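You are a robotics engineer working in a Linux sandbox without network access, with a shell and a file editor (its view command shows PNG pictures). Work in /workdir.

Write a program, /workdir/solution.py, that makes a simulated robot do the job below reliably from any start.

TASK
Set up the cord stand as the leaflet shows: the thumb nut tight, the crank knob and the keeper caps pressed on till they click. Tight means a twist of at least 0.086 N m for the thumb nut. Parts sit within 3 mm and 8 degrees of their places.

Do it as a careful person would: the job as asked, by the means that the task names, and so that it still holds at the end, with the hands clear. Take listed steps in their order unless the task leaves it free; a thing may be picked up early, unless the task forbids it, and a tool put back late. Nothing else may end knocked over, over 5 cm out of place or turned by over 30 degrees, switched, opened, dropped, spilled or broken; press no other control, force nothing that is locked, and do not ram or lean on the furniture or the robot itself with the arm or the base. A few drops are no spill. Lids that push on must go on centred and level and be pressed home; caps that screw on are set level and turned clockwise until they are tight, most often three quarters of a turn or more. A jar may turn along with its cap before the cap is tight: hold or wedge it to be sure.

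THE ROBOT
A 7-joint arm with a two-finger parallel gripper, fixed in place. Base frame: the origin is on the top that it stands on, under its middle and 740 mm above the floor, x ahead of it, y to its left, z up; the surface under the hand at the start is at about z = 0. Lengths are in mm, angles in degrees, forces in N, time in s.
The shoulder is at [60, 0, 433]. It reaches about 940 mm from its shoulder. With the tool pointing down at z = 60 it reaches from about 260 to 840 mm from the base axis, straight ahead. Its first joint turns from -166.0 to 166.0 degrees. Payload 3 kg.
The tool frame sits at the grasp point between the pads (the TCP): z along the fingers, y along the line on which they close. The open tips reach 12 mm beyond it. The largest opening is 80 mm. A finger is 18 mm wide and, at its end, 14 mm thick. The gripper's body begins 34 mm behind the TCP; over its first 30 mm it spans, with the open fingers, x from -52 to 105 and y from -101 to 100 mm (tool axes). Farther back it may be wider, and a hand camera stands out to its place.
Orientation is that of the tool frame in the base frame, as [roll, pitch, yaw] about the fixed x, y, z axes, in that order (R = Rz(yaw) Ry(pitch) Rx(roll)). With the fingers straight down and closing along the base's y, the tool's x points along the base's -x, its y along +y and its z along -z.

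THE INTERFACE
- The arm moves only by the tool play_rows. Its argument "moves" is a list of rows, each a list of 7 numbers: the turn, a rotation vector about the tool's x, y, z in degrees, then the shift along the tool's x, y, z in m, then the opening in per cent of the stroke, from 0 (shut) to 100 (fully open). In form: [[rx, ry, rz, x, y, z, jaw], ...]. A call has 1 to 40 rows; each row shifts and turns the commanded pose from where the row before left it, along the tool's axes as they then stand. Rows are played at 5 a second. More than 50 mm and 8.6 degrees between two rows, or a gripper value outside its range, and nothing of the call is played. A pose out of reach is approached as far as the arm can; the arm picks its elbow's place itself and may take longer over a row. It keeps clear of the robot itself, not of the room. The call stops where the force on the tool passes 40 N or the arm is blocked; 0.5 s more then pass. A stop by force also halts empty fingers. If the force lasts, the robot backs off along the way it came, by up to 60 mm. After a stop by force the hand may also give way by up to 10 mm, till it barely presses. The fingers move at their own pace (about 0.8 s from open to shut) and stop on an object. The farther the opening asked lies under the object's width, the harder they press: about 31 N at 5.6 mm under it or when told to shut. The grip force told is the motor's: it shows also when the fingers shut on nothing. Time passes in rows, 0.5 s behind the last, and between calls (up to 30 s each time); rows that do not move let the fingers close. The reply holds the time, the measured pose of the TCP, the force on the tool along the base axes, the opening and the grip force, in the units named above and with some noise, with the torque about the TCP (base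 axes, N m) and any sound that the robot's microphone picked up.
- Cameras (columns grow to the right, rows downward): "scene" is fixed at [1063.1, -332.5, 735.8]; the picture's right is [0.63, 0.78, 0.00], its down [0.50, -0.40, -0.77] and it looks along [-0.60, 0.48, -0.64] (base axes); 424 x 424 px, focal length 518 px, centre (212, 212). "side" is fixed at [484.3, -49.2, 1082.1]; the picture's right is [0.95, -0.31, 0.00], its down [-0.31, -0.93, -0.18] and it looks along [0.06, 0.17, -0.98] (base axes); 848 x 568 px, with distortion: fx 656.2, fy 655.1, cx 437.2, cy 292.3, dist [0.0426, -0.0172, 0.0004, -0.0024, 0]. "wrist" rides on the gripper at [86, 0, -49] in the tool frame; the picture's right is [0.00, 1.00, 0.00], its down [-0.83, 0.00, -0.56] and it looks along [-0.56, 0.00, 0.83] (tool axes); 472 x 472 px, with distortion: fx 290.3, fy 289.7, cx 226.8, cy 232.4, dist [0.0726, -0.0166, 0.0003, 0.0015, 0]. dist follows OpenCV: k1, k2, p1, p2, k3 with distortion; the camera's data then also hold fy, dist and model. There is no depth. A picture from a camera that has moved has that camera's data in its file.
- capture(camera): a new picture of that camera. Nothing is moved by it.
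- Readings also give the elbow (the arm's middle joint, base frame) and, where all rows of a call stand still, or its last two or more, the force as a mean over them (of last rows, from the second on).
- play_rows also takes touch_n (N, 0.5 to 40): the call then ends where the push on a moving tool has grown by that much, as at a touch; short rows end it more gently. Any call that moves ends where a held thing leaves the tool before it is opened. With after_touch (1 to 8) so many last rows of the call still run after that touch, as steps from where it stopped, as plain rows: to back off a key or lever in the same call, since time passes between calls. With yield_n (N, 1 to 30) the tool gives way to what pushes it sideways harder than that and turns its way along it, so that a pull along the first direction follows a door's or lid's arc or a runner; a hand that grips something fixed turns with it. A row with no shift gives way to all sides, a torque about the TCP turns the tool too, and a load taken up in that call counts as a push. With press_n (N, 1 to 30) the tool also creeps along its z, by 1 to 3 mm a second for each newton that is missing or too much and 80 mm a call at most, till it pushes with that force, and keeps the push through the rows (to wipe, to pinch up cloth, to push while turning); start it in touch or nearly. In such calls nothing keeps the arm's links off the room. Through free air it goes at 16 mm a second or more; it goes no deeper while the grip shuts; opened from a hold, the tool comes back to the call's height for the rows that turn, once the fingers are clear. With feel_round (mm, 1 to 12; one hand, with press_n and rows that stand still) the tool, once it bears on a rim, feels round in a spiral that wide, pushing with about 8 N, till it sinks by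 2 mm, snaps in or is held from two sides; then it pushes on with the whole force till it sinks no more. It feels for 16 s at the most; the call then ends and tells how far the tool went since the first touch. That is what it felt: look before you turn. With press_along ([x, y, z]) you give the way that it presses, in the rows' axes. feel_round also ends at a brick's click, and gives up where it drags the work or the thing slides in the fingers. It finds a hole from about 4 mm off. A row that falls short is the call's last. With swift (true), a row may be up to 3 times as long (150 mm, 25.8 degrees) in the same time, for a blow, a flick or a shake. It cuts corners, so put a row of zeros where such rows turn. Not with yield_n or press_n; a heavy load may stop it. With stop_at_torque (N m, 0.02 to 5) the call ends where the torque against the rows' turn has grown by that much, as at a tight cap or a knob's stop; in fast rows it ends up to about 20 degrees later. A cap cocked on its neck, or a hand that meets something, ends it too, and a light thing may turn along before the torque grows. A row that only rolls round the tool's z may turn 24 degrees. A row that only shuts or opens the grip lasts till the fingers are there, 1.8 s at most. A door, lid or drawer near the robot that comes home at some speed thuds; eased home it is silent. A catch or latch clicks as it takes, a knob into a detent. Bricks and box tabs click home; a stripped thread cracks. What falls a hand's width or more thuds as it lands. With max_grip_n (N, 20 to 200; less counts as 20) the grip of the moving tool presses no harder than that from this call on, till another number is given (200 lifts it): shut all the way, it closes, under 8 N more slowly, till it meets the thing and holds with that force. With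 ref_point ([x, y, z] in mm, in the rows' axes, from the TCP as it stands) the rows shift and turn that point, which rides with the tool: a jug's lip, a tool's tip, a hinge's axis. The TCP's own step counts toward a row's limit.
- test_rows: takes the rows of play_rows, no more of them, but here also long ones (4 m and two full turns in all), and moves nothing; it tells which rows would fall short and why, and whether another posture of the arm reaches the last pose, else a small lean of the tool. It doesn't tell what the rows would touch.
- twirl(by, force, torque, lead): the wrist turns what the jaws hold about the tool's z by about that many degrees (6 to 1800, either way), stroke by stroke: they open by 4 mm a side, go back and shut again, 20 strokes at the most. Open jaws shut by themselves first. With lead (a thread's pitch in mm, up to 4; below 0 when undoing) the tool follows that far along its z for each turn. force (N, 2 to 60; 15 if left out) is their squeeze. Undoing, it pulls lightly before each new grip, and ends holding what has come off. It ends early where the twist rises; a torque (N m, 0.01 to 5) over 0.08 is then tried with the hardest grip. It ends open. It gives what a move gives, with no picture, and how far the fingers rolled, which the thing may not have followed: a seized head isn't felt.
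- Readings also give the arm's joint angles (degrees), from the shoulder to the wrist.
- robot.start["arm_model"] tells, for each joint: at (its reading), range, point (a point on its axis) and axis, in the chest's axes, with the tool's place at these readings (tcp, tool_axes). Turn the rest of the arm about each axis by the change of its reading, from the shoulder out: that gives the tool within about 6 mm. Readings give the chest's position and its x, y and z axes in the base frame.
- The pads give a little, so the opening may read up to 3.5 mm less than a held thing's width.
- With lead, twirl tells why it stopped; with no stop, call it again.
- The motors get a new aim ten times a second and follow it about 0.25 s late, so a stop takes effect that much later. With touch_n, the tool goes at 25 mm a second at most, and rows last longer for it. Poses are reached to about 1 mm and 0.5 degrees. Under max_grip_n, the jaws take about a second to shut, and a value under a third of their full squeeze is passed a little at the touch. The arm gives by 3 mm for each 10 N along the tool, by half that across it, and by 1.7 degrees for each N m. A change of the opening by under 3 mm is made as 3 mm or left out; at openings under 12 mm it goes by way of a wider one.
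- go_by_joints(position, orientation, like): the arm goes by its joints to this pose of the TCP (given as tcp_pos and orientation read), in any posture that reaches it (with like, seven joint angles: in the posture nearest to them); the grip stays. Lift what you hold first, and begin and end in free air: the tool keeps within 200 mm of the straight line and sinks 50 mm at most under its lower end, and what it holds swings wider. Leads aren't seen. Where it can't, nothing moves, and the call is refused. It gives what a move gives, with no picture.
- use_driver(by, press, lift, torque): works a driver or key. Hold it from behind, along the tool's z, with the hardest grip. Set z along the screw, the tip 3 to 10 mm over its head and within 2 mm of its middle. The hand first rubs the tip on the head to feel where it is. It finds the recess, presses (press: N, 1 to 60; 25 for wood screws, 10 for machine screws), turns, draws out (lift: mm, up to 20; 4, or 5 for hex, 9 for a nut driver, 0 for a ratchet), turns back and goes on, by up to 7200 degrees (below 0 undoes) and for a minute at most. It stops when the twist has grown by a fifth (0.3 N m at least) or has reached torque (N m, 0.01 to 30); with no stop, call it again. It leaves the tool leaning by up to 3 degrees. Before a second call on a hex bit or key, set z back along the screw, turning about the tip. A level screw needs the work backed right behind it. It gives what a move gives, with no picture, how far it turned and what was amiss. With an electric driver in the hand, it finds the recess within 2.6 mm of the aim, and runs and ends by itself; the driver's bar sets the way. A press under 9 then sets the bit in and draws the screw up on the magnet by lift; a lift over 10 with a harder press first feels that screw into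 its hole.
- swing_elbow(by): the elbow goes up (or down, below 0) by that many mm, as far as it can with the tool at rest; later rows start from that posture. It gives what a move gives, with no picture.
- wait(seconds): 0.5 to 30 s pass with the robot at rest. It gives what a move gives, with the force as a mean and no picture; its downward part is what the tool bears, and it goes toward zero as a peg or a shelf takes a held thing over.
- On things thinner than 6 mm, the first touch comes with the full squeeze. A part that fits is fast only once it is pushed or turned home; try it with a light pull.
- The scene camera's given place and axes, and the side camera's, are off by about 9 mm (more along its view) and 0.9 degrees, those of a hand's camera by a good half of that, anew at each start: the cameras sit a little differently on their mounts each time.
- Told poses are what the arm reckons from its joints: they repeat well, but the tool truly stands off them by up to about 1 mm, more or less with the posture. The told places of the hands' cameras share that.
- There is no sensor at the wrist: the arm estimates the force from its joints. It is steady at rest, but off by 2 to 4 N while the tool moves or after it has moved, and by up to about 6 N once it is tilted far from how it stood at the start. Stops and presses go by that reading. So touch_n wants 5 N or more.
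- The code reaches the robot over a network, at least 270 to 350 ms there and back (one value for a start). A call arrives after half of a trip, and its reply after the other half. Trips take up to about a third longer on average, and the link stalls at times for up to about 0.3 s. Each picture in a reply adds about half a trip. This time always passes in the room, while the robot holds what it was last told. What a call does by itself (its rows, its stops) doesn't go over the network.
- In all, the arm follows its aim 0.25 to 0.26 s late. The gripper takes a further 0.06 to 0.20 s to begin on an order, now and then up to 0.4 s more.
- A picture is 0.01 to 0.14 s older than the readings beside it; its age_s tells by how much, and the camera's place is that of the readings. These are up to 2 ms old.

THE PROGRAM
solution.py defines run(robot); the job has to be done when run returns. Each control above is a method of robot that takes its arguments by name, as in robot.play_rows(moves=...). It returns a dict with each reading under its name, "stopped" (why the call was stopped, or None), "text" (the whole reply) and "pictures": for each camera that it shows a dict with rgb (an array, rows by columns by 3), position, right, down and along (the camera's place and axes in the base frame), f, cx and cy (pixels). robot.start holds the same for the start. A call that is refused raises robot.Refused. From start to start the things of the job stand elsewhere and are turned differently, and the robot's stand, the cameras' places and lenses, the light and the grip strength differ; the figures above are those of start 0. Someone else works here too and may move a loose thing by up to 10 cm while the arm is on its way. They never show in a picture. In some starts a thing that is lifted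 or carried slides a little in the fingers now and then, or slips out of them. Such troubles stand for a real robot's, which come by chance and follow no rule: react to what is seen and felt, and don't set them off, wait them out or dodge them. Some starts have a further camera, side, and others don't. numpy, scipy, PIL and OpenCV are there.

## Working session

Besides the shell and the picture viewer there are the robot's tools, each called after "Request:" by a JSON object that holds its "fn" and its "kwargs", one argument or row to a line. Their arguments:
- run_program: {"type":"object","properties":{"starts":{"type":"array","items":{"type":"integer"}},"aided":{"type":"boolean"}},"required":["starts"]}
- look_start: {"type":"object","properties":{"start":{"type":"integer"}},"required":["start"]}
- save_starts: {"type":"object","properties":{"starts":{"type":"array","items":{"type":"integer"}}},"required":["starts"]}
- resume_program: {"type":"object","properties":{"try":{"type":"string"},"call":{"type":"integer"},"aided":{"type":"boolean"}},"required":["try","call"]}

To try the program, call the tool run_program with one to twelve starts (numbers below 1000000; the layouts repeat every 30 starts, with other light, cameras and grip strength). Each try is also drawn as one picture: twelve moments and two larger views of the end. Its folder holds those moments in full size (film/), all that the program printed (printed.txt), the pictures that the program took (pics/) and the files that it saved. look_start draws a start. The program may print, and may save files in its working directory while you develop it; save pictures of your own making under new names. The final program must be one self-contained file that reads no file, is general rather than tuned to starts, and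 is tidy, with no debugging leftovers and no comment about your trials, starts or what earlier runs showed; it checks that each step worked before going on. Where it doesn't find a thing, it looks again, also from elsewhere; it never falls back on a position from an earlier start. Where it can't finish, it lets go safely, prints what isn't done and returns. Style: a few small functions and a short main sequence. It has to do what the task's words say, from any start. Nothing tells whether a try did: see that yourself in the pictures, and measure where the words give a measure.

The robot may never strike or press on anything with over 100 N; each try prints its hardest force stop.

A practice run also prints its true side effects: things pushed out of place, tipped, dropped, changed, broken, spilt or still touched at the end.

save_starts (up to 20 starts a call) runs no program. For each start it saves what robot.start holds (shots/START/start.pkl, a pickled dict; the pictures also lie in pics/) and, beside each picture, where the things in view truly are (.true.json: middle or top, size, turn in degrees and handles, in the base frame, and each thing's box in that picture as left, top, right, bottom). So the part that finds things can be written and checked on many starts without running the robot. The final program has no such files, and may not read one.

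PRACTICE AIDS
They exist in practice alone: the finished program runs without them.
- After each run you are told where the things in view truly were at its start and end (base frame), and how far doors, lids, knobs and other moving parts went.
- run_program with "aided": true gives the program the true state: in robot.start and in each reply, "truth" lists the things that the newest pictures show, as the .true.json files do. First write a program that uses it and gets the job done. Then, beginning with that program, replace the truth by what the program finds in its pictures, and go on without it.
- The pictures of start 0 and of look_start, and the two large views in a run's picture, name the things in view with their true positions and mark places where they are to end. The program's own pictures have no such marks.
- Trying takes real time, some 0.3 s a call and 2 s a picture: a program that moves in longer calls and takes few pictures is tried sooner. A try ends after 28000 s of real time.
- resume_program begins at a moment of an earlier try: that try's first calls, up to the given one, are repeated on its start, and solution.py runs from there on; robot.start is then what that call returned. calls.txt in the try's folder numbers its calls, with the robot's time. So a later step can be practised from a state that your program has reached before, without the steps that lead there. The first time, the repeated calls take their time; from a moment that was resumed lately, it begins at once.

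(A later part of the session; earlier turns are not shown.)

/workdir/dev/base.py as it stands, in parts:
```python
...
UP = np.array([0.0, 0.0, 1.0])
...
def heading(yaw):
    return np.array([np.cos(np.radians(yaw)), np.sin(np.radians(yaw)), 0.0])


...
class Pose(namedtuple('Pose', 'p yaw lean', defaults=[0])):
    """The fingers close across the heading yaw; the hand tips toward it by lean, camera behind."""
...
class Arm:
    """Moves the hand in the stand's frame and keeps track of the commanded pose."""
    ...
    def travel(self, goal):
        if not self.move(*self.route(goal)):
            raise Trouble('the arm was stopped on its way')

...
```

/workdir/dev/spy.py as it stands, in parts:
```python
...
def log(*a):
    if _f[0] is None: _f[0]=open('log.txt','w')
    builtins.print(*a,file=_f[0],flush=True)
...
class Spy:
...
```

```bash
cd /workdir && cat dev/vis.py && cat solution.py && cat dev/spy.py dev/data.py dev/t_fit.py dev/truth.py
```

```text
from base import *

# A round part: its size, the bevel at its closed end (0 if it is open at both), its colour.
Kind = namedtuple('Kind', 'name radius height bore bevel colour')
EYE = Kind('guide eye', 9, 8, 4.5, 0, 'pink')
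DISC = Kind('tension disc', 15, 6, 3.5, 0, 'steel')
SPRING = Kind('spring', 6, 16, 0, 0, 'steel')
NUT = Kind('thumb nut', 12.5, 13, 3, 0, 'yellow')
ROLLER = Kind('pinch roller', 12, 14, 3.5, 0, 'grey')
WHEEL = Kind('measuring wheel', 40, 12, 0, 0, 'yellow')
KNOB = Kind('crank knob', 8, 26, 3.5, 2, 'red')
SPOOL = Kind('cord spool', 25.5, 55, 4.5, 0, 'blue')
CAP = Kind('keeper cap', 10, 16, 4.5, 2, 'black')
FLANGE = SPOOL._replace(height=3)
KINDS = [EYE, DISC, SPRING, NUT, ROLLER, WHEEL, KNOB, SPOOL, CAP]
FAN = np.array([heading(a)[:2] for a in range(0, 360, 12)])


def rotation(vector):
    return cv2.Rodrigues(np.asarray(vector, float))[0]


def floor_at(p):
    x, y = abs(p[..., 0]), abs(p[..., 1])
    return np.maximum(*[top * ((x < hx) & (y < hy)) for hx, hy, top in (BOARD, PLATE)])


def reference_colour(views):
    """The colour half way between the board's and the table's: the pictures' white balance."""
    medians = []
    for points in grid(np.arange(-280, 280, 4), np.arange(-112, -84, 4), BOARD[2]), grid(np.arange(-280, 280, 6), np.arange(-300, -140, 6), 0):
        medians.append(np.median(np.vstack([v.at(points)[v.shows(v.project(points))] for v in views]), 0))
    return np.mean(medians, 0)


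def morph(mask, how, size):
    return cv2.morphologyEx(np.uint8(mask), how, cv2.getStructuringElement(cv2.MORPH_ELLIPSE, (size, size))) > 0


def colour_masks(view, balance):
    """The pixels of each colour; 'bare' are those of the table, the board and the plate."""
    r, light, b = np.moveaxis(np.float32(view.log - balance), -1, 0)
    red, blue = r - light, b - light
    pale = blue + 0.36 * red
    bare = (abs(pale) < 0.11) & (abs(red) < 0.33)
    shade = light - cv2.blur(light * bare, (61, 61)) / (cv2.blur(np.float32(bare), (61, 61)) + 1e-3)
    grey = (pale > 0.125) & (red < 0.19) & (blue < 0.45)
    dark = (shade < -0.8) & (red < 0.4) & (blue < 0.45)
    masks = {'grey': morph(grey | dark, cv2.MORPH_OPEN, 5), 'black': morph((shade < -0.62) & (red < 0.4) & (blue < 0.45) | grey & (shade < 0.15), cv2.MORPH_OPEN, 7),
             'steel': morph(grey | morph(grey, cv2.MORPH_DILATE, 9) & (shade < -0.3) & (red < 0), cv2.MORPH_CLOSE, 5), 'yellow': (pale < -0.17) & (shade > -1) | (pale < -0.4),
             'red': (red > 0.55) & (pale > 0.1), 'blue': morph(blue > 0.44, cv2.MORPH_OPEN, 9), 'pink': (pale > 0.16) & (red > 0.12) & (red < 0.5)}
    return {name: morph(mask, cv2.MORPH_CLOSE, 3) for name, mask in masks.items()} | {'bare': bare, 'shade': shade}


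class Part(namedtuple('Part', 'kind centre axis')):
    """A round part; its axis points from the open end to the closed one."""

    def rims(self):
        k = self.kind
        profile = [(k.radius, -k.height / 2), (k.radius, k.height / 2 - k.bevel), (k.radius - k.bevel, k.height / 2)]
        ring = circle(0, self.axis, 1, 32)[:, :3]
        return np.vstack([self.centre + h * self.axis + r * ring for r, h in profile])

    def end(self, side):
        return self.centre + side * self.axis * self.kind.height / 2

    def edges(self, view):
        """Edge samples on the part's outline, and on the rim and bore of the end that faces the view."""
        points = self.rims()
        pixels = view.project(points)
        ring = cv2.convexHull(pixels.astype(np.float32), returnPoints=False)[:, 0]
        ring = np.r_[ring, ring[0]]
        length = np.r_[0, np.cumsum(np.linalg.norm(np.diff(pixels[ring], axis=0), axis=1))]
        spots = np.linspace(0, length[-1], 48, endpoint=False)
        a, b = (np.array([np.interp(spots + d, length, c, period=length[-1]) for c in points[ring].T]).T for d in (-0.3, 0.3))
        edges = [np.c_[(a + b) / 2, (b - a) / np.linalg.norm(b - a, axis=1)[:, None]]]
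        facing = unit(view.p - self.centre) @ self.axis
        if abs(facing) > 0.45 and self.kind.bore and not (self.kind.bevel and facing > 0):
            end = self.end(np.sign(facing))
            edges += [circle(end, self.axis, self.kind.bore, 16), circle(end, self.axis, self.kind.radius, 24)]
        return np.vstack(edges)

    def motions(self, n):
        """The first n ways to move: three shifts, a swing about the upright, a tip."""
        tip = unit(np.cross(self.axis, UP + [1e-3, 0, 0]))
        return np.r_[np.eye(6)[:3], np.c_[np.zeros((2, 3)), [np.cross(self.axis, tip), tip]]][:n]

    def moved(self, change):
        return self._replace(centre=self.centre + change[:3], axis=rotation(change[3:] / 10) @ self.axis)

    @property
    def tilt(self):
        return np.degrees(np.arccos(np.clip(self.axis[2], -1, 1)))


def blobs(mask):
    return [c[:, 0] for c in cv2.findContours(np.uint8(mask), cv2.RETR_EXTERNAL, cv2.CHAIN_APPROX_NONE)[0] if len(c) > 11]


def width_of(view, pixels, point):
    """The diameter of a ball at that point which would look as large as the blob."""
    depth = (point - view.p) @ view.R[:, 2]
    area = (cv2.contourArea(cv2.convexHull(pixels)) + len(pixels) / 2) * depth / np.linalg.norm(point - view.p)
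    return 2 * np.sqrt(area / np.pi) * depth / view.focal[0]


def usual_width(kind):
    return np.sqrt(2 * kind.radius * (kind.radius + 0.7 * kind.height) + 0.5 * kind.radius ** 2)


def blob_extents(view, mask, kind, near):
    """How far the blob that is most like the part reaches in each direction of the picture, or None."""
    scale = view.focal[0] / np.linalg.norm(near - view.p)
    found = [(np.linalg.norm(b.mean(0) - view.project(near)) / scale / 25 + 2 * abs(np.log(width_of(view, b, near) / usual_width(kind))), b)
             for b in blobs(mask) if view.shows(b, 1).all()]
    cost, blob = min(found, key=lambda f: f[0], default=(9, None))
    return (blob @ FAN.T).max(0) + 0.4 if cost < 2.5 else None


def fit_blobs(views, extents, part, freedom, rest):
    """Fits the part's outline to the blobs, with its lowest point near the height rest."""
    def misses(x):
        points = part.moved(x[1:] @ freedom).rims()
        return np.concatenate([(v.project(points) @ FAN.T).max(0) + x[0] - e for v, e in zip(views, extents)]
                              + [[x[0], (points[:, 2].min() - rest) / 1.5], x[4:] / 100])
    fit = least_squares(misses, np.zeros(1 + len(freedom)), loss='soft_l1', f_scale=0.7, max_nfev=8)
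    fit = least_squares(misses, fit.x, loss='arctan', f_scale=1.2, max_nfev=8)
    return fit.cost / len(views), part.moved(fit.x[1:] @ freedom)


def ways_to_rest(kind, near):
    """Starting axes, each with the number of ways it may move and a cost for being unusual."""
    at_edge = np.ptp(floor_at(circle(near, UP, kind.radius + 9, 16))) > 0
    ways = [(UP, 3, 0)] + [(heading(a), 4, 1) for a in range(0, 180, 45)] + [(tilted(a, 40), 5, 2 if at_edge else 8) for a in range(0, 360, 90)]
    return ways + [(-axis, n, cost + 0.3) for axis, n, cost in ways if kind.bevel]


def fit_edges(views, part, freedom, reaches=(3, 2, 1.5)):
    """Refines a part's pose on its edges; also gives the share of them that were found."""
    for reach in reaches:
        edges = [part.edges(v) for v in views]
        found = [snap(v, e, reach, any_edge) for v, e in zip(views, edges)]

        def misses(x):
            change = x @ freedom
            turn = rotation(change[3:] / 10).T
            return np.concatenate([((v.project((e[:, :3] - part.centre) @ turn + part.centre + change[:3]) - at) * normal).sum(1)[ok]
                                   for v, e, (at, normal, ok) in zip(views, edges, found)] + [change / 4])
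        fit = least_squares(misses, np.zeros(len(freedom)), loss='cauchy', f_scale=reach / 3, max_nfev=8)
        part = part.moved(fit.x @ freedom)
    return part, (abs(fit.fun[:-6]) < 0.8).sum() / sum(map(len, edges))


def openness(views, part, side):
    """Above 0 if the views show a dark bore in that end of the part, below 0 if they show it closed."""
    end, evidence = part.end(side), 0
    for view in views:
        facing = unit(view.p - end) @ part.axis * side
        bore, face = (np.median(view.at(circle(end, part.axis, r, 16)[:, :3]).mean(1)) for r in (0.5 * part.kind.bore, part.kind.radius - 2.5))
        evidence += max(facing - 0.15, 0) * (np.clip(face - bore, 0, 0.6) - 0.22)
    return evidence


def hypotheses(views, masks, kind, near, rest):
    seen = [(v, e) for v, m in zip(views, masks) for e in [blob_extents(v, m[kind.colour], kind, near)] if e is not None]
    if len(seen) < 2:
        return []
    views, extents = zip(*seen)
    out = []
    for axis, n, cost in ways_to_rest(kind, near):
        misfit, part = fit_blobs(views, extents, Part(kind, near, axis), Part(kind, near, axis).motions(n), rest if n < 5 or rest > 25 else 0)
        out.append((misfit + cost, misfit, n, part))
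    out.sort(key=lambda f: f[0])
    out = [f for i, f in enumerate(out) if all((f[3].axis @ g[3].axis if kind.bevel else abs(f[3].axis @ g[3].axis)) < 0.98 for g in out[:i])][:5]
    res = []
    for cost, misfit, n, part in out:
        part, share = fit_edges(views, part, part.motions(n)) if kind is not SPRING else (part, 0.7)
        wrong = 12 * (openness(views, part, 1) - openness(views, part, -1)) if kind.bevel else 0
        res.append((cost - 0.5 * misfit - 20 * share + wrong, misfit, share, wrong, n, part))
    return sorted(res, key=lambda f: f[0])
import sys,pickle
sys.path.insert(0,'/workdir/dev')
from base import *
from spy import Spy,log
def choose(arm,cands):
    for c,pose in sorted(((c+arm.strain(p),p) for c,p in cands),key=lambda t:t[0])[:30]:
        if arm.can_reach(pose): return pose
    raise Trouble('reach')
def look_at(arm,target,height,turn=0):
    b=azimuth(target-arm.pivot)
    far=np.linalg.norm((target-arm.pivot)[:2])>330
    c=[(abs(l)/4+abs(d)/5+(8 if (s==0)!=far else 0),viewpoint(target,b+s+turn+d,l,height)) for s in(0,180) for l in(0,-12,-24) for d in (0,-turn/2)]
    pose=choose(arm,c); arm.travel(pose); return arm.look()
def run(robot):
    robot=Spy(robot); arm=Arm(robot); D={}
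    m,x,y,yaw=find_board(View(robot.start['pictures']['scene'],np.zeros(10)))
    t=np.array([x,y,20.]); arm.travel(viewpoint(t,azimuth(t-arm.pivot),15,300)); v=arm.look()
    m,x,y,yaw=find_board(v); log('board',m,x,y,yaw)
    calib,q=fit_stand([v],np.r_[x,y,0,yaw,np.zeros(6)],(12,8)); log(calib,q,lettering([v]))
    if lettering([v])<0: calib[3]+=180
    arm.set_calib(calib); V=[v]; t=np.array([0,0,40.]); b=azimuth(t-arm.pivot)
    for rel,lean,h in((-80,0,170),(0,20,150),(90,0,140),(180,0,190)):
        arm.travel(viewpoint(t,b+rel,lean,h)); V.append(arm.look())
    calib,q=fit_stand(V,calib,(20,12,8,5,3,2,1.5)); log(np.round(calib,2).tolist(),q)
    arm.set_calib(calib); D['calib']=calib; D['cal']=[v.picture for v in V]; D['survey']=[]; T={}
    for x,y in((-330,30),(-110,30),(110,30),(330,30),(330,-190),(110,-190),(-110,-190),(-330,-190)):
        D['survey'].append(look_at(arm,np.array([x,y,0.]),200).picture)
        for t in robot.truth: T[(t['name'],tuple(t['centre']))]=t
    D['truth']=list(T.values()); D['close']=[]
    L=[t for t in T.values() if t['name'].split()[-1] in('spool','knob','cap','wheel','roller','spring','nut')]
    L+=[next(t for t in T.values() if t['name'].endswith(k)) for k in('eye','disc')]
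    L.sort(key=lambda t:arm.local(t['centre'])[0])
    for t in L:
        p=arm.local(t['centre']); log(t['name'],p)
        try: D['close'].append((t,[look_at(arm,p,120,s).picture for s in(-35,35)],[u for u in robot.truth if u['name']==t['name']]))
        except Trouble as e: log('TROUBLE',e)
    pickle.dump(D,open('data.pkl','wb')); log('tests',robot.tests)
"""development wrapper: logs calls, stores pictures"""
import pickle,builtins,numpy as np,time,traceback
np.set_printoptions(precision=1,suppress=True,linewidth=200)
_f=[None]
def log(*a):
    if _f[0] is None: _f[0]=open('log.txt','w')
    builtins.print(*a,file=_f[0],flush=True)
SKIP=('time','tcp_pos','orientation','force','ft_torque','finger_gap','gripper_force','joint angles','elbow','chest position','chest axes',"joints allow a turn about the tool's z of",'mean force')
class Spy:
    def __init__(s,robot,verbose=True):
        s._r=robot; s.start=robot.start; s.Refused=robot.Refused; s.n=0; s.last=robot.start; s.verbose=verbose; s.truth=robot.start.get('truth'); s.tests=0
    def __getattr__(s,name):
        f=getattr(s._r,name)
        def call(**kw):
            r=f(**kw); s.n+=1
            if 'truth' in r and r['truth']: s.truth=r['truth']
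            if name=='test_rows':
                s.tests+=1
                if r.get('would fall short') and s.verbose: log('      test:',r['text'][:230].replace('\n',' | '))
            elif name!='capture':
                s.last=r
                ex=[l.replace("the force on the tool changed by as much as was asked; the commanded pose now lies on the row's line, as far along as the tool got",'TOUCH')[:260] for l in r['text'].split('\n') if l.split(':')[0] not in SKIP]
                if s.verbose: log(f'   #{s.n}',name,len(kw.get('moves',[])),{k:v for k,v in kw.items() if k!='moves'} or '',f"t={r['time']:.0f}",r['tcp_pos'],'F',r['force'],'gap',r['finger_gap'],'J',[round(j) for j in r['joint angles']],ex or '')
            return r
        return call
import sys,pickle,glob,re
sys.path.insert(0,'/workdir/dev')
from base import *
from truth import things,frame
np.set_printoptions(precision=1,suppress=True,linewidth=200)
FILES={int(re.search(r'start(\d+)',f).group(1)):f for f in sorted(glob.glob('/workdir/runs/01[01]_start*/data.pkl'))}
def load(s): return pickle.load(open(FILES[s],'rb'))
def local(D,p): return spin(-D['calib'][3])@(np.array(p)-D['calib'][:3])
from data import *
from vis import *
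import time,collections
np.set_printoptions(precision=1)
want=sys.argv[1].split(','); ims=[]; E=collections.defaultdict(list)
for s in sorted(FILES):
    D=load(s); V=[View(p,D['calib']) for p in D['cal']+D['survey']]
    D['calib'],_=fit_stand(V,D['calib']*[1,1,0,1,1,1,1,1,1,1],(4,2,1.5)); bal=reference_colour(V)
    o,R,yaw=frame(things(s))
    for t,pics,tt in D['close']:
        k=t['name'].split()[-1]
        if k not in want: continue
        K=[K for K in KINDS if K.name.endswith(k)][0]; c=local(D,t['centre']); 
        c=c+{'spool':26*UP,'wheel':-6*UP,'eye':14*UP,'disc':2.5*UP}.get(k,0)
        if K is SPOOL: K=FLANGE
        if K is DISC: K=DISC._replace(height=1)
        W=[View(p,D['calib']) for p in pics]; M=[colour_masks(v,bal) for v in W]
        rest={'spool':c[2]-1.5,'eye':38,'disc':21}.get(k,floor_at(c))
        t0=time.time(); F=hypotheses(W,M,K,c+[4,-3,2],rest)
        if not F: print(s,k,'NONE'); continue
        p=F[0][5]; q=F[0][2]
        if not K.bevel and p.axis[2]<0: p=p._replace(axis=-p.axis)
        e=p.centre-c
        if k=='spool': e=e-26*p.axis+26*UP
        tt=90 if k=='eye' else t['tilt']
        mg=F[1][0]-F[0][0] if len(F)>1 else 99
        E[k].append(np.r_[e,p.tilt-tt,q,F[0][1],time.time()-t0])
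        if np.linalg.norm(e[:2])>2.3 or abs(p.tilt-tt)>6 or q<.5 or mg<1 or '-v' in sys.argv:
            print(s,k,'e',e,f'true {tt}:',' | '.join(f'{f[0]:.1f} m{f[1]:.0f} q{f[2]:.2f} w{f[3]:.1f} n{f[4]} t{f[5].tilt:.0f}' for f in F[:3]))
            for v,m in zip(W,M):
                uv=v.project(c); n=64 if K.radius<20 else 150; z=160/n
                im=v.picture['rgb'].copy(); im=cv2.resize(cv2.getRectSubPix(im,(n,n),tuple(map(float,uv))),None,fx=z,fy=z,interpolation=cv2.INTER_CUBIC)
                mk=cv2.resize(cv2.getRectSubPix(np.uint8(m[K.colour])*255,(n,n),tuple(map(float,uv))),None,fx=z,fy=z)
                cv2.drawContours(im,cv2.findContours(np.uint8(mk>127),cv2.RETR_EXTERNAL,1)[0],-1,(0,255,255),1)
                for u in v.project(p.edges(v)[:,:3]): cv2.circle(im,tuple(((u-uv)*z+79.5).round().astype(int)),0,(255,0,255),-1)
                cv2.putText(im,f'{s} {k}',(2,10),0,.35,(255,255,255),1); ims.append(im)
for k,e in E.items(): e=np.array(e); print(k,len(e),'mean',np.round(np.mean(e,0),2).tolist(),'\n    sd',np.round(np.std(e,0),2).tolist(),'qmin',e[:,4].min().round(2),'cmax',e[:,5].max().round())
if ims:
    ims=ims[:50]; ims+=[ims[0]*0]*(-len(ims)%10)
    cv2.imwrite('/tmp/a.png',np.vstack([np.hstack(ims[i:i+10]) for i in range(0,len(ims),10)])[...,::-1])
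import json,pickle,numpy as np
def things(s):
    T={}
    for c in ['scene','wrist','side']:
        try:
            for t in json.load(open(f'/workdir/shots/{s}/pics/000_{c}.true.json'))['things']:
                T[(t['name'],tuple(t['centre']))]=t
        except FileNotFoundError: pass
    return list(T.values())
def frame(T):
    d=[t for t in T if t['name']=='tension disc']
    e=[t for t in T if t['name']=='guide eye']
    yaw=d[0]['yaw']; a=np.radians(yaw); R=np.array([[np.cos(a),-np.sin(a)],[np.sin(a),np.cos(a)]])
    dm=np.mean([t['centre'][:2] for t in d],0)
    o=dm-R@np.array([205.5,-20])
    return o,R,yaw
if __name__=='__main__':
  for s in range(30):
    T=things(s); o,R,yaw=frame(T)
    rb=R.T@(-o)
    print(f'== {s} o={o.round()} yaw={yaw} robot_in_stand={rb.round()}')
    out=[]
    for t in sorted(T,key=lambda t:t['name']):
        p=R.T@(np.array(t['centre'][:2])-o)
        if t['name'] in('tension disc','guide eye','cord stand base') and s>2: continue
        out.append(f"{t['name'].split()[-1]}({p[0]:.0f},{p[1]:.0f},{t['centre'][2]:.0f}|y{(t.get('yaw',0)-yaw+180)%360-180:.0f} t{t.get('tilt')} r{np.hypot(*t['centre'][:2]):.0f})")
    print('  ',' '.join(out))
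```

```bash
cd /workdir && python3 dev/truth.py && cat dev/t_sight.py && ls runs && cat runs/011_start0/log.txt | head -40
```

```text
== 0 o=[505. 235.] yaw=0.0 robot_in_stand=[-505. -235.]
   spool(-294,139,33|y-57 t14 r429) spool(-94,137,33|y13 t15 r554) base(0,0,51|y0 t0 r557) leaflet(-23,278,133|y2 t0 r704) knob(287,-52,17|y135 t90 r813) eye(-260,-15,33|y90 t0 r329) eye(-190,-15,33|y90 t0 r384) cap(-302,-114,17|y10 t0 r236) cap(-215,-178,8|y-156 t0 r296) cap(69,-184,8|y3 t0 r576) wheel(195,103,21|y167 t0 r777) roller(271,-173,7|y-99 t0 r778) disc(178,-20,19|y0 t0 r716) disc(233,-20,19|y0 t0 r769) spring(308,-127,5|y-159 t90 r820) nut(-12,-172,7|y144 t0 r497)
== 1 o=[ 285. -455.] yaw=-90.0 robot_in_stand=[-455. -285.]
   spool(-284,117,37|y-172 t0 r437) spool(-207,95,37|y104 t0 r454) leaflet(-48,267,133|y1 t0 r686) knob(259,-108,17|y103 t90 r736) handle(-415,200,30|y0 t0 r487) eye(-260,-15,33|y90 t0 r333) eye(-190,-15,33|y90 t0 r378) cap(-240,-224,8|y38 t0 r223) cap(-298,-4,17|y-19 t0 r322) cap(11,-232,8|y167 t0 r469) wheel(208,65,21|y0 t0 r750) roller(237,-67,16|y15 t0 r726) disc(178,-20,19|y0 t0 r686) disc(233,-20,19|y0 t0 r737) spring(352,-138,8|y142 t0 r820) nut(-23,-181,7|y-156 t0 r444)
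== 2 o=[516. 184.] yaw=-135.0 robot_in_stand=[ 495. -235.]
   spool(-273,99,37|y161 t0 r837) spool(-89,134,33|y-27 t16 r691) knob(247,-88,17|y123 t90 r288) eye(-260,-15,33|y90 t0 r786) eye(-190,-15,33|y90 t0 r720) cap(-297,-166,8|y150 t0 r795) cap(-239,-115,17|y66 t0 r744) cap(61,-115,17|y-178 t0 r450) wheel(201,95,21|y49 t0 r442) roller(354,-45,7|y93 t0 r237) disc(178,-20,19|y0 t0 r383) disc(233,-20,19|y0 t0 r339) spring(251,-129,8|y34 t0 r265) nut(104,-134,7|y80 t0 r404)
== 3 o=[ 495. -285.] yaw=180.0 robot_in_stand=[ 495. -285.]
   spool(-249,81,37|y76 t0 r829) spool(16,130,35|y169 t21 r634) board(0,0,10|y0 t0 r571) knob(242,-83,17|y66 t90 r324) cap(-273,-157,8|y108 t0 r779) cap(-228,-202,8|y177 t0 r728) cap(-133,-114,17|y17 t0 r651) wheel(208,65,21|y0 t0 r453) roller(256,-173,7|y154 t0 r264) spring(261,-133,8|y-155 t0 r279) nut(-4,-180,7|y126 t0 r510)
== 4 o=[516. 184.] yaw=-135.0 robot_in_stand=[ 495. -235.]
   cloth(419,247,22|y135 tNone r487) spool(-227,65,37|y128 t0 r781) spool(24,115,37|y-92 t0 r586) leaflet(66,290,133|y2 t0 r677) knob(300,-88,17|y-36 t90 r244) cap(-282,-231,8|y-129 t0 r777) cap(-230,-241,8|y-138 t0 r725) cap(175,-143,8|y81 t0 r333) wheel(217,102,21|y-105 t0 r437) roller(361,-43,7|y129 t0 r234) spring(215,-103,17|y-60 t0 r309) nut(-14,-185,7|y174 t0 r511)
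== 5 o=[ 445. -285.] yaw=180.0 robot_in_stand=[ 445. -285.]
   spool(-258,41,37|y-37 t0 r775) spool(-25,117,37|y8 t0 r618) knob(284,-14,17|y130 t90 r315) cap(-255,-158,8|y76 t0 r711) cap(-319,-98,8|y8 t0 r787) cap(-22,-180,8|y3 t0 r479) wheel(223,79,21|y131 t0 r426) roller(279,-141,12|y-2 t90 r220) spring(380,-92,8|y-59 t0 r204) nut(74,-165,7|y-168 t0 r390)
== 6 o=[552. 149.] yaw=-135.0 robot_in_stand=[ 495. -285.]
   cloth(420,246,22|y135 tNone r536) spool(-292,97,37|y-130 t0 r875) spool(-183,42,37|y153 t0 r753) leaflet(10,246,133|y3 t0 r720) knob(256,-82,17|y-174 t90 r314) cap(-341,-81,8|y145 t0 r861) cap(-295,-38,17|y63 t0 r828) cap(-48,-135,8|y-12 t0 r563) wheel(221,68,21|y99 t0 r448) roller(318,-38,7|y-28 t0 r304) spring(288,-118,17|y26 t0 r267) nut(51,-103,16|y-1 t0 r480)
== 7 o=[516. 114.] yaw=-135.0 robot_in_stand=[ 445. -284.]
   spool(-266,46,37|y0 t0 r785) spool(-184,65,37|y0 t0 r720) knob(321,-100,8|y-41 t90 r222) cap(-382,-164,8|y-35 t0 r836) cap(-318,-82,8|y148 t0 r790) cap(73,-115,17|y19 t0 r409) wheel(208,66,21|y0 t0 r423) roller(297,-178,7|y118 t0 r182) spring(314,-40,5|y90 t90 r278) nut(-75,-127,10|y135 t44 r544)
== 8 o=[ 113. -516.] yaw=135.0 robot_in_stand=[ 445. -285.]
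   spool(-276,113,37|y81 t0 r823) spool(49,118,37|y97 t0 r565) board(0,0,10|y0 t0 r528) knob(201,-177,8|y86 t90 r267) cap(-250,-223,8|y-67 t0 r698) cap(-271,-172,8|y-102 t0 r724) cap(-46,-182,8|y-96 t0 r501) wheel(204,118,21|y-96 t0 r469) roller(261,-160,7|y-87 t0 r222) spring(214,-84,17|y111 t0 r306) nut(62,-205,7|y-104 t0 r391)
== 9 o=[375. -28.] yaw=-135.0 robot_in_stand=[ 245. -285.]
   spool(-290,38,37|y-17 t0 r625) spool(-120,116,37|y-81 t0 r543) leaflet(73,276,133|y-2 t0 r586) knob(332,-10,8|y-3 t90 r288) cap(-247,-207,8|y-22 t0 r498) cap(-291,-154,8|y66 t0 r552) cap(-185,-115,17|y168 t0 r462) wheel(208,65,21|y0 t0 r352) roller(345,-112,7|y-41 t0 r200) spring(425,-31,8|y-28 t0 r312) nut(-88,-176,7|y-126 t0 r351)
== 10 o=[516. 184.] yaw=-135.0 robot_in_stand=[ 495. -235.]
   cloth(419,247,22|y135 tNone r487) spool(-274,97,37|y171 t0 r837) spool(-65,136,33|y-18 t15 r672) leaflet(-0,270,133|y0 t0 r707) knob(272,-35,17|y48 t90 r299) cap(-265,-67,17|y-49 t0 r778) cap(-285,-164,8|y97 t0 r782) cap(-167,-159,8|y-19 t180 r666) wheel(211,94,21|y-131 t0 r434) roller(300,-188,7|y-19 t0 r201) spring(331,-40,8|y122 t0 r255) nut(-120,-169,7|y94 t0 r618)
== 11 o=[516. 114.] yaw=-135.0 robot_in_stand=[ 445. -284.]
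   spool(-304,141,33|y-16 t13 r861) spool(-87,133,34|y-170 t18 r676) board(0,1,10|y0 t0 r528) knob(258,-171,8|y-98 t90 r219) cap(-261,-193,8|y104 t0 r712) cap(-212,-153,8|y49 t180 r671) cap(-21,-222,8|y-48 t0 r470) wheel(208,66,21|y0 t0 r423) roller(280,-115,16|y98 t0 r236) spring(408,-16,8|y170 t0 r271) nut(27,-178,7|y70 t0 r431)
== 12 o=[516. 184.] yaw=-135.0 robot_in_stand=[ 495. -235.]
   spool(-301,59,37|y75 t0 r849) spool(-217,145,32|y-178 t11 r807) leaflet(48,281,133|y1 t0 r683) knob(235,-172,8|y131 t90 r267) cap(-234,-135,8|y-23 t0 r735) cap(-304,-34,17|y-41 t0 r824) cap(-69,-141,10|y-174 t90 r571) wheel(206,83,21|y121 t0 r429) roller(387,-15,7|y176 t0 r245) spring(275,-50,17|y175 t0 r287) nut(65,-101,16|y-2 t0 r450)
== 13 o=[ 523. -120.] yaw=-45.0 robot_in_stand=[-455. -285.]
   spool(-290,78,37|y23 t0 r398) spool(-194,61,37|y175 t0 r433) leaflet(-41,278,133|y2 t0 r699) knob(288,-43,17|y167 t90 r782) handle(-415,200,30|y0 t0 r487) cap(-263,-66,17|y53 t0 r292) cap(-318,-52,8|y-151 t0 r271) cap(-58,-160,8|y47 t0 r416) wheel(220,86,21|y-3 t0 r771) roller(209,-232,7|y152 t0 r666) spring(352,-84,8|y177 t0 r832) nut(5,-102,16|y-169 t0 r495)
== 14 o=[516. 184.] yaw=-135.0 robot_in_stand=[ 495. -235.]
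   cloth(419,247,22|y135 tNone r487) spool(-269,65,37|y0 t0 r820) spool(-98,131,34|y-172 t19 r697) leaflet(-29,276,133|y2 t0 r731) knob(258,-151,8|y-75 t90 r251) cap(-272,-282,8|y-139 t0 r768) cap(-212,15,17|y-21 t0 r750) cap(22,-197,8|y151 t0 r474) wheel(208,65,21|y0 t0 r415) roller(379,-51,7|y-172 t0 r217) spring(215,-148,8|y-117 t0 r293) nut(176,-72,16|y-40 t0 r358)
== 15 o=[ 523. -191.] yaw=-45.0 robot_in_stand=[-505. -235.]
   spool(-256,38,37|y-1 t0 r369) spool(-184,65,37|y0 t0 r439) leaflet(-94,246,133|y3 t0 r633) knob(224,-152,8|y101 t90 r734) cap(-339,-96,8|y-50 t0 r217) cap(-295,-55,17|y42 t0 r277) cap(-180,-197,8|y162 t0 r328) wheel(208,65,21|y0 t0 r773) roller(319,-22,7|y168 t0 r851) spring(271,-190,8|y150 t0 r778) nut(122,-169,7|y-174 t0 r631)
== 16 o=[ 149. -481.] yaw=135.0 robot_in_stand=[ 445. -235.]
   spool(-276,48,37|y33 t0 r775) spool(-185,49,37|y38 t0 r691) board(-0,-0,10|y0 t0 r504) knob(319,-80,8|y27 t90 r200) cap(-227,-192,8|y-1 t0 r674) cap(-316,-195,8|y-106 t0 r763) cap(-96,-166,8|y36 t0 r546) wheel(208,102,21|y-82 t0 r412) roller(382,-55,7|y-18 t0 r191) spring(207,-93,17|y-7 t0 r277) nut(123,-183,7|y156 t0 r326)
== 17 o=[505. 235.] yaw=0.0 robot_in_stand=[-505. -235.]
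   spool(-293,50,37|y-72 t0 r355) spool(-185,30,37|y-89 t0 r415) knob(242,-107,17|y-79 t90 r758) cap(-287,-134,8|y125 t0 r240) cap(-203,-186,8|y-3 t0 r306) cap(-91,-131,12|y-83 t31 r427) wheel(208,65,21|y0 t0 r774) roller(337,-152,7|y-31 t0 r846) spring(255,-194,8|y-176 t0 r761) nut(60,-127,11|y-163 t48 r575)
== 18 o=[552. 149.] yaw=-135.0 robot_in_stand=[ 495. -285.]
   spool(-288,95,37|y-117 t0 r871) spool(-208,63,37|y-102 t0 r785) board(0,-1,10|y0 t0 r571) knob(272,-131,12|y-83 t118 r271) cap(-191,-133,8|y-132 t0 r703) cap(-345,-71,8|y-59 t0 r868) cap(76,-108,17|y-10 t0 r455) wheel(206,85,21|y-83 t0 r469) roller(394,-45,7|y-115 t0 r260) spring(205,-154,8|y153 t0 r318) nut(-37,-133,7|y-26 t0 r554)
== 19 o=[505. 235.] yaw=0.0 robot_in_stand=[-505. -235.]
   spool(-268,65,37|y0 t0 r382) spool(-196,60,37|y-94 t0 r427) leaflet(-48,289,133|y1 t0 r695) knob(220,-100,17|y38 t90 r737) cap(-347,-109,8|y-160 t0 r202) cap(-321,27,8|y101 t0 r320) cap(77,-174,8|y147 t0 r585) wheel(201,101,21|y-22 t0 r782) roller(358,-53,7|y-42 t0 r882) spring(256,-169,8|y-150 t0 r764) nut(162,-179,7|y-70 t0 r669)
== 20 o=[516. 184.] yaw=-135.0 robot_in_stand=[ 495. -235.]
   spool(-321,73,33|y-90 t15 r871) spool(-185,87,37|y-34 t0 r752) board(-0,-0,10|y0 t0 r548) knob(210,-176,8|y-162 t90 r290) cap(-243,-236,8|y59 t0 r738) cap(-265,-169,8|y-32 t0 r763) cap(-91,-197,8|y39 t0 r587) wheel(208,65,21|y0 t0 r415) roller(334,-91,7|y140 t0 r215) spring(248,-132,8|y-136 t0 r267) nut(147,-115,16|y-45 t0 r368)
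== 21 o=[516. 184.] yaw=-135.0 robot_in_stand=[ 495. -235.]
   spool(-297,46,37|y-144 t0 r840) spool(-71,116,37|y-4 t0 r666) board(-0,-0,10|y0 t0 r548) knob(284,-23,17|y140 t90 r299) cap(-282,-211,8|y11 t0 r777) cap(-379,-120,8|y-96 t0 r881) cap(157,-90,17|y-108 t0 r367) wheel(208,65,21|y0 t0 r415) roller(255,-168,7|y49 t0 r249) spring(315,-20,8|y-89 t0 r280) nut(172,-132,8|y-97 t18 r339)
== 22 o=[552. 149.] yaw=-135.0 robot_in_stand=[ 495. -285.]
   spool(-282,110,37|y-49 t0 r872) spool(-185,107,37|y-119 t0 r785) board(0,-1,10|y0 t0 r571) knob(353,-42,8|y158 t90 r282) cap(-301,-76,17|y82 t0 r823) cap(-359,-72,8|y57 t0 r880) cap(-113,-178,8|y115 t0 r618) wheel(223,96,21|y-74 t0 r468) roller(229,-154,7|y-63 t0 r297) spring(319,-108,8|y55 t0 r250) nut(41,-113,16|y174 t0 r486)
== 23 o=[ 285. -455.] yaw=-90.0 robot_in_stand=[-455. -285.]
   spool(-284,75,37|y-35 t0 r399) spool(-184,65,37|y0 t0 r443) board(0,0,10|y0 t0 r537) knob(206,-177,8|y-48 t90 r670) cap(-282,-183,8|y89 t0 r201) cap(-293,-54,17|y-28 t0 r282) cap(-30,-214,8|y-69 t0 r431) wheel(208,65,21|y0 t0 r750) roller(242,-129,12|y-99 t30 r714) spring(311,-130,5|y39 t90 r782) nut(153,-185,7|y-137 t0 r616)
== 24 o=[ 445. -285.] yaw=-180.0 robot_in_stand=[ 445. -285.]
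   spool(-274,135,33|y84 t15 r833) spool(-181,41,37|y113 t0 r706) board(0,0,10|y0 t0 r528) knob(234,-60,17|y152 t90 r308) cap(-224,-162,8|y-62 t180 r680) cap(-304,-276,8|y111 t0 r749) cap(-187,-239,8|y-123 t0 r634) wheel(208,65,21|y0 t0 r423) roller(227,-119,16|y169 t0 r274) spring(319,-72,8|y-32 t0 r247) nut(50,-171,7|y51 t0 r411)
== 25 o=[ 495. -285.] yaw=180.0 robot_in_stand=[ 495. -285.]
   spool(-268,65,37|y0 t0 r839) spool(-175,60,37|y-99 t0 r754) board(0,0,10|y0 t0 r571) knob(242,-102,17|y54 t90 r312) cap(-304,-113,17|y-135 t0 r817) cap(-270,-236,8|y-51 t0 r767) cap(121,-171,8|y159 t0 r391) wheel(206,102,21|y-113 t0 r483) roller(367,-14,7|y-165 t0 r300) spring(242,-65,17|y135 t0 r335) nut(-20,-197,7|y43 t0 r522)
== 26 o=[481. 149.] yaw=-135.0 robot_in_stand=[ 445. -235.]
   spool(-299,97,37|y68 t0 r815) spool(-169,145,32|y93 t11 r722) board(0,1,10|y0 t0 r503) knob(346,-36,8|y147 t90 r223) cap(-269,-214,8|y-13 t0 r714) cap(-285,13,17|y-171 t0 r771) cap(-174,-166,8|y-101 t0 r623) wheel(208,66,21|y0 t0 r383) roller(254,-134,7|y156 t0 r217) spring(228,-84,17|y82 t0 r264) nut(-79,-189,7|y47 t0 r526)
== 27 o=[ 523. -191.] yaw=-45.0 robot_in_stand=[-505. -235.]
   spool(-285,100,37|y-67 t0 r400) spool(-41,142,32|y-80 t12 r598) leaflet(-81,276,133|y1 t0 r664) knob(337,-87,8|y9 t90 r855) cap(-212,-156,8|y173 t0 r304) cap(-323,-70,10|y84 t90 r245) cap(-84,-228,8|y-53 t0 r421) wheel(208,65,21|y0 t0 r773) roller(212,-183,7|y35 t0 r719) spring(370,-95,8|y4 t0 r887) nut(22,-159,7|y-148 t0 r532)
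== 28 o=[516. 184.] yaw=-135.0 robot_in_stand=[ 495. -235.]
   spool(-292,118,37|y165 t0 r862) spool(-215,137,33|y-72 t15 r801) board(-0,-0,10|y0 t0 r548) knob(357,-74,8|y19 t90 r212) cap(-333,-149,8|y-118 t0 r832) cap(-257,-168,8|y-165 t0 r755) cap(-10,-188,8|y121 t0 r507) wheel(198,63,21|y-175 t0 r420) roller(290,-173,7|y158 t0 r214) spring(266,-87,17|y30 t0 r272) nut(141,-252,7|y-180 t0 r354)
== 29 o=[455. 285.] yaw=0.0 robot_in_stand=[-455. -285.]
   spool(-290,131,34|y-153 t18 r448) spool(-181,119,37|y123 t0 r488) leaflet(-30,281,133|y-1 t0 r708) knob(238,-181,8|y-74 t90 r701) cap(-260,-134,10|y4 t90 r247) cap(-226,-11,17|y90 t0 r357) cap(-130,-188,8|y-45 t0 r339) wheel(219,110,21|y-167 t0 r781) roller(289,-43,16|y-49 t0 r782) spring(344,-68,8|y16 t0 r828) nut(102,-129,8|y-25 t21 r578)
from data import *
from vis import *
import collections
ST=collections.defaultdict(list); FP=[]
for s in sorted(FILES):
    D=load(s); V=[View(p,D['calib']) for p in D['cal']+D['survey']]
    bal=reference_colour(V); S=sum([sightings(v,bal) for v in V],[])
    T=[(t['name'].split()[-1],local(D,t['centre'])) for t in D['truth'] if t['name'].split()[-1] in('spool','knob','cap','wheel','roller','spring','nut','eye','disc')]
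    used=set(); line_=[]
    for k,p in T:
        col=[K.colour for K in KINDS if K.name.endswith(k)][0]
        m=[i for i,x in enumerate(S) if x.colour==col and np.linalg.norm((x.centre-p)[:2])<(30 if k=='spool' else 14)]
        used|=set(m); line_.append(f'{k}{len(m)}')
        if not m: print('  MISS',s,k,p)
        for i in m: ST[k].append((S[i].width,S[i].tone,S[i].distance,np.linalg.norm((S[i].centre-p)[:2])))
    fp=[x for i,x in enumerate(S) if i not in used and abs(x.centre[0])<520 and -385<x.centre[1]<230 and not(abs(x.centre[0])<132 and abs(x.centre[1])<75)]
    print(s,' '.join(sorted(line_)),'| FP',len(fp)); FP+=[(s,x) for x in fp]
np.set_printoptions(precision=2)
for k,x in ST.items(): print(k,*[np.percentile(np.array(x)[:,j],[0,5,50,95,100]) for j in(0,1,3)])
for s,x in FP:
    if x.colour!='pink' and not(x.colour=='blue' and x.width<35): print(s,x.colour,x.centre[:2].round(),round(x.width),round(float(x.tone),1),round(x.distance),end=' ; ')
003_start2
004_start0
005_start0
006_start0
007_start0
008_start25
009_start25
010_start27
010_start7
011_start0
011_start10
011_start11
011_start12
011_start17
011_start18
011_start19
011_start23
011_start29
011_start3
011_start5
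011_start9
   #1 play_rows 8  t=3 [448.7, 222.5, 299.9] F [-0.4, 1.1, -0.7] gap 80.0 J [39, 2, -9, 135, 0, 58, 0] 
board 0.25733978 504 236 0
[501.5 234.6   4.    0.   -0.1   1.3   4.8  -0.6   0.1  -0.4] 0.9308510638297872 0.2059541530907154
   #3 play_rows 14  t=8 [480.9, 262.4, 174.7] F [0.0, 0.6, 0.9] gap 80.0 J [47, 20, -14, 138, 12, 23, 76] 
   #5 play_rows 14  t=12 [517.4, 242.8, 154.1] F [-1.0, 0.1, -0.3] gap 80.0 J [29, 31, -1, 117, 1, 52, 0] 
   #7 play_rows 14  t=16 [508.3, 221.6, 144.0] F [0.2, 0.9, 0.3] gap 80.0 J [9, 26, 14, 136, -19, 20, -78] 
   #9 play_rows 14  t=20 [544.2, 257.7, 194.0] F [-0.7, 1.1, 0.1] gap 80.0 J [-8, 28, 35, 126, -29, 34, -160] 
[505.3, 234.8, 0.97, 0.33, -0.75, 6.6, 8.96, -0.09, -0.0, -0.78] 0.8279711096520026
   #12 play_rows 12  t=25 [208.3, 337.5, 201.1] F [1.0, 0.7, 0.3] gap 80.0 J [-13, 2, 78, 162, -6, 18, -176] 
   #15 play_rows 32  t=33 [330.3, 213.2, 200.5] F [-1.5, 0.7, 0.3] gap 80.0 J [-41, -24, 92, 162, 56, 29, -39] 
   #18 play_rows 8  t=36 [541.6, 228.8, 200.3] F [-1.0, 0.7, -0.4] gap 80.0 J [-93, -41, 119, 126, 54, 46, -36] 
   #21 play_rows 7  t=39 [757.5, 238.6, 200.6] F [-0.6, 1.1, -0.6] gap 80.0 J [-126, -65, 126, 75, 54, 66, -24] 
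   #24 play_rows 8  t=43 [754.1, 41.9, 200.3] F [0.0, 1.0, -0.3] gap 80.0 J [-134, -62, 123, 88, 56, 63, -28] 
   #27 play_rows 7  t=47 [534.5, 38.1, 200.1] F [-0.2, 0.3, 0.4] gap 80.0 J [-102, -40, 111, 137, 60, 44, -41] 
   #30 play_rows 7  t=51 [315.9, 34.3, 200.6] F [0.9, 0.7, 0.2] gap 80.0 J [-50, -60, 89, 174, 86, 60, -50] 
      test: would fall short: row 2, 3, 4, 5, 6, 7 (row 2: joint 4 at its end (1 is at the shoulder); short by 13.0 mm and 30.0 degrees; another posture of the arm reaches the last pose)
      test: would fall short: row 2, 3, 4, 5, 6, 7 (row 2: joint 4 at its end (1 is at the shoulder); short by 13.0 mm and 30.0 degrees; another posture of the arm reaches the last pose)
      test: would fall short: row 2, 3 (row 2: joint 4 at its end (1 is at the shoulder); short by 5.0 mm and 16.0 degrees; another posture of the arm reaches the last pose)
      test: would fall short: row 2, 3 (row 2: joint 4 at its end (1 is at the shoulder); short by 5.0 mm and 16.0 degrees; another posture of the arm reaches the last pose)
   #37 play_rows 27  t=59 [399.3, 125.7, 200.5] F [-1.7, -1.0, -1.7] gap 80.0 J [-81, -33, 106, 144, 38, 60, -209] 
keeper cap [-302.9 -112.1   16. ]
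   #40 play_rows 6  t=62 [247.0, 125.2, 121.2] F [-0.2, 0.3, -0.4] gap 80.0 J [-74, -21, 126, 169, 77, 27, -209] 
      test: would fall short: row 2 (row 2: joint 4, 7 at its end (1 is at the shoulder); short by 6.0 mm and 8.0 degrees; another posture of the arm reaches the last pose)
      test: would fall short: row 3, 4 (row 3: joint 4, 7 at its end (1 is at the shoulder); short by 26.0 mm and 32.0 degrees; another posture of the arm reaches the last pose)
      test: would fall short: row 2, 3 (row 2: joint 4, 7 at its end (1 is at the shoulder); short by 34.0 mm and 41.0 degrees; another posture of the arm reaches the last pose)
   #46 play_rows 12  t=68 [224.4, 202.8, 121.4] F [-1.0, 0.4, 0.6] gap 80.0 J [-75, -19, 138, 163, 16, 28, -209] 
cord spool [-293.5  140.9   32. ]
   #49 play_rows 32  t=76 [206.1, 371.2, 122.1] F [0.4, 1.3, 0.5] gap 80.0 J [-52, -33, 134, 147, 70, 25, -14] 
   #52 play_rows 12  t=80 [212.7, 368.2, 121.5] F [-0.7, 1.8, 1.1] gap 80.0 J [-66, -28, 145, 148, 61, 18, -80] 
guide eye [-260.4  -13.3   32. ]
   #55 play_rows 14  t=84 [250.7, 221.8, 120.8] F [-0.7, 0.9, 1.3] gap 80.0 J [-86, -19, 154, 161, 85, 8, -209] 
   #58 play_rows 17  t=90 [244.3, 213.2, 121.1] F [-0.8, 0.6, -0.1] gap 80.0 J [-61, -26, 133, 162, 93, 19, -102] 
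keeper cap [-216.3 -176.6    7. ]
   #61 play_rows 14  t=95 [311.4, 48.4, 120.6] F [-0.2, 0.3, 1.6] gap 80.0 J [-64, -58, 114, 168, 106, 54, -208] 
      test: would fall short: row 2, 3, 4 (row 2: the arm would meet the robot's body; short by 7.0 mm and 18.0 degrees; another posture of the arm reaches the last pose)
      test: would fall short: row 4 (row 4: joint 3, 4 at its end (1 is at the shoulder); short by 3.0 mm and 4.0 degrees; another posture of the arm reaches the last pose)
      test: would fall short: row 2, 3, 4 (row 2: the arm would meet the robot's body; short by 16.0 mm and 17.0 degrees; another posture of the arm reaches the last pose)
      test: would fall short: row 2, 3, 4 (row 2: the arm would meet the robot's body; short by 10.0 mm and 27.0 degrees; another posture of the arm reaches the last pose)
      test: would fall short: row 2, 3, 4 (row 2: the arm would meet the robot's body; short by 21.0 mm and 26.0 degrees; another posture of the arm reaches the last pose)
      test: would fall short: row 2, 3, 4 (row 2: the arm would meet the robot's body; short by 35.0 mm and 25.0 degrees; another posture of the arm reaches the last pose)
```

View /workdir/start0/pics/000_side.png

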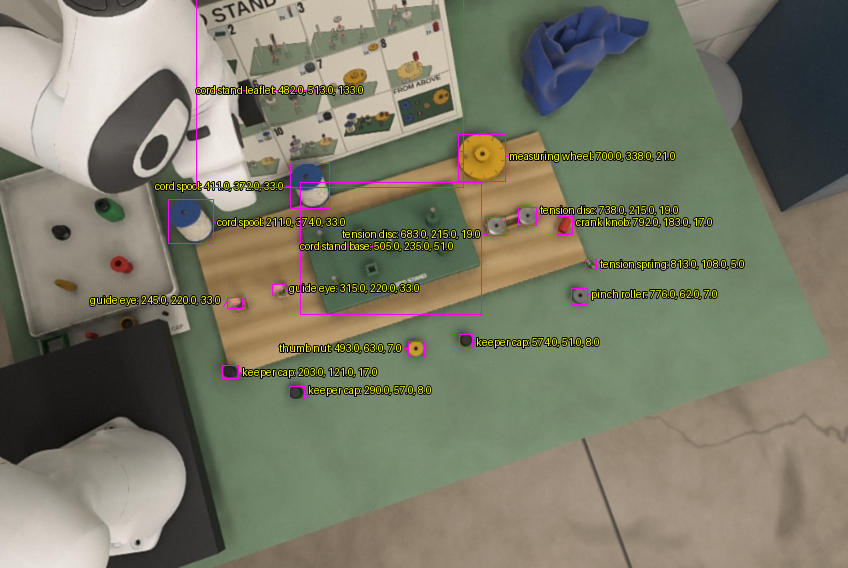

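```bash
cd /workdir && cp solution.py dev/collect.py && cat > solution.py <<'EOF'
import sys,pickle
sys.path.insert(0,'/workdir/dev')
from base import *
from spy import Spy,log
def run(robot):
    robot=Spy(robot); arm=Arm(robot)
    log(robot.start['arm_model'])
    def P(r,b,z,rel,lean=0): return Pose(np.array([60,0,0])+r*heading(b)+z*UP,b+rel,lean)
    def up():
        arm.reply=robot.swing_elbow(by=400); log('   elbow',arm.reply['elbow'],arm.reply['orientation'])
    for a in [(400,0,200,180),(300,-20,200,-100),(700,10,200,0),(250,-30,200,0,20),(200,-30,200,170),(500,0,200,90,45),(500,0,200,90,-35)]:
        try: arm.travel(P(*a))
        except Trouble as e: log(e)
        log(a,'elbow',arm.reply['elbow']); up()
    log('--- joints')
    for a in [(400,0,200,180),(300,-20,200,-100),(700,10,200,0),(250,-30,200,0,20),(200,-30,200,170),(500,0,200,90,45),(500,0,200,90,-35),(820,0,200,180,30),(160,0,200,0,30),(600,0,200,0,-35),(400,0,200,0,-35)]:
        p=P(*a)
        try: r=robot.go_by_joints(position=p.p.tolist(),orientation=Rotation.from_matrix(p.R).as_euler('xyz',degrees=True).tolist(),like=[a[1],20,0,130,0,40,-a[3]]); log(a,p.p,r['elbow'],r['orientation'])
        except robot.Refused as e: log(a,'refused',e)
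EOF
```

```text
(no output)
```

Request:
{"fn": "run_program", "kwargs": {
  "starts": [3]
}}

```text
start 3: the program ran to its end; ended at 88 s after 26 calls; force stops 0; side effects: none; picture: runs/012_start3/film.png
truly, at the start (base frame, mm): cord spool middle [744.0, -366.0, 37.0], turned -104.0 degrees; guide eye middle [755.0, -270.0, 33.0], turned -90.0 degrees; tension disc middle [317.0, -265.0, 19.0], turned 180.0 degrees; cord spool middle [479.0, -415.0, 35.0], turned -11.0 degrees; guide eye middle [685.0, -270.0, 33.0], turned -90.0 degrees; tension disc middle [262.0, -265.0, 19.0], turned 180.0 degrees; tension spring middle [234.0, -152.0, 8.0], turned 25.0 degrees; measuring wheel middle [287.0, -350.0, 21.0], turned 180.0 degrees; pinch roller middle [239.0, -112.0, 7.0], turned -26.0 degrees; thumb nut middle [499.0, -105.0, 7.0], turned -54.0 degrees; crank knob middle [253.0, -202.0, 17.0], turned -114.0 degrees; keeper cap middle [768.0, -128.0, 8.0], turned -72.0 degrees; keeper cap middle [723.0, -83.0, 8.0], turned -3.0 degrees; keeper cap middle [628.0, -171.0, 17.0], turned -163.0 degrees; cord stand base middle [495.0, -285.0, 51.0], turned 180.0 degrees; cord stand parts board middle [495.0, -285.0, 10.0], turned 180.0 degrees
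truly, at the end (base frame, mm): cord spool middle [744.0, -366.0, 37.0], turned -104.0 degrees; guide eye middle [755.0, -270.0, 33.0], turned -90.0 degrees; tension disc middle [317.0, -265.0, 19.0], turned 180.0 degrees; cord spool middle [479.0, -415.0, 35.0], turned -11.0 degrees; guide eye middle [685.0, -270.0, 33.0], turned -90.0 degrees; tension disc middle [262.0, -265.0, 19.0], turned 180.0 degrees; tension spring middle [234.0, -152.0, 8.0], turned 25.0 degrees; measuring wheel middle [287.0, -350.0, 21.0], turned 180.0 degrees; pinch roller middle [239.0, -112.0, 7.0], turned -26.0 degrees; thumb nut middle [499.0, -105.0, 7.0], turned -54.0 degrees; crank knob middle [253.0, -202.0, 17.0], turned -114.0 degrees; keeper cap middle [768.0, -128.0, 8.0], turned -72.0 degrees; keeper cap middle [723.0, -83.0, 8.0], turned -3.0 degrees; keeper cap middle [628.0, -171.0, 17.0], turned -163.0 degrees; cord stand base middle [495.0, -285.0, 51.0], turned 180.0 degrees; cord stand parts board middle [495.0, -285.0, 10.0], turned 180.0 degrees
```

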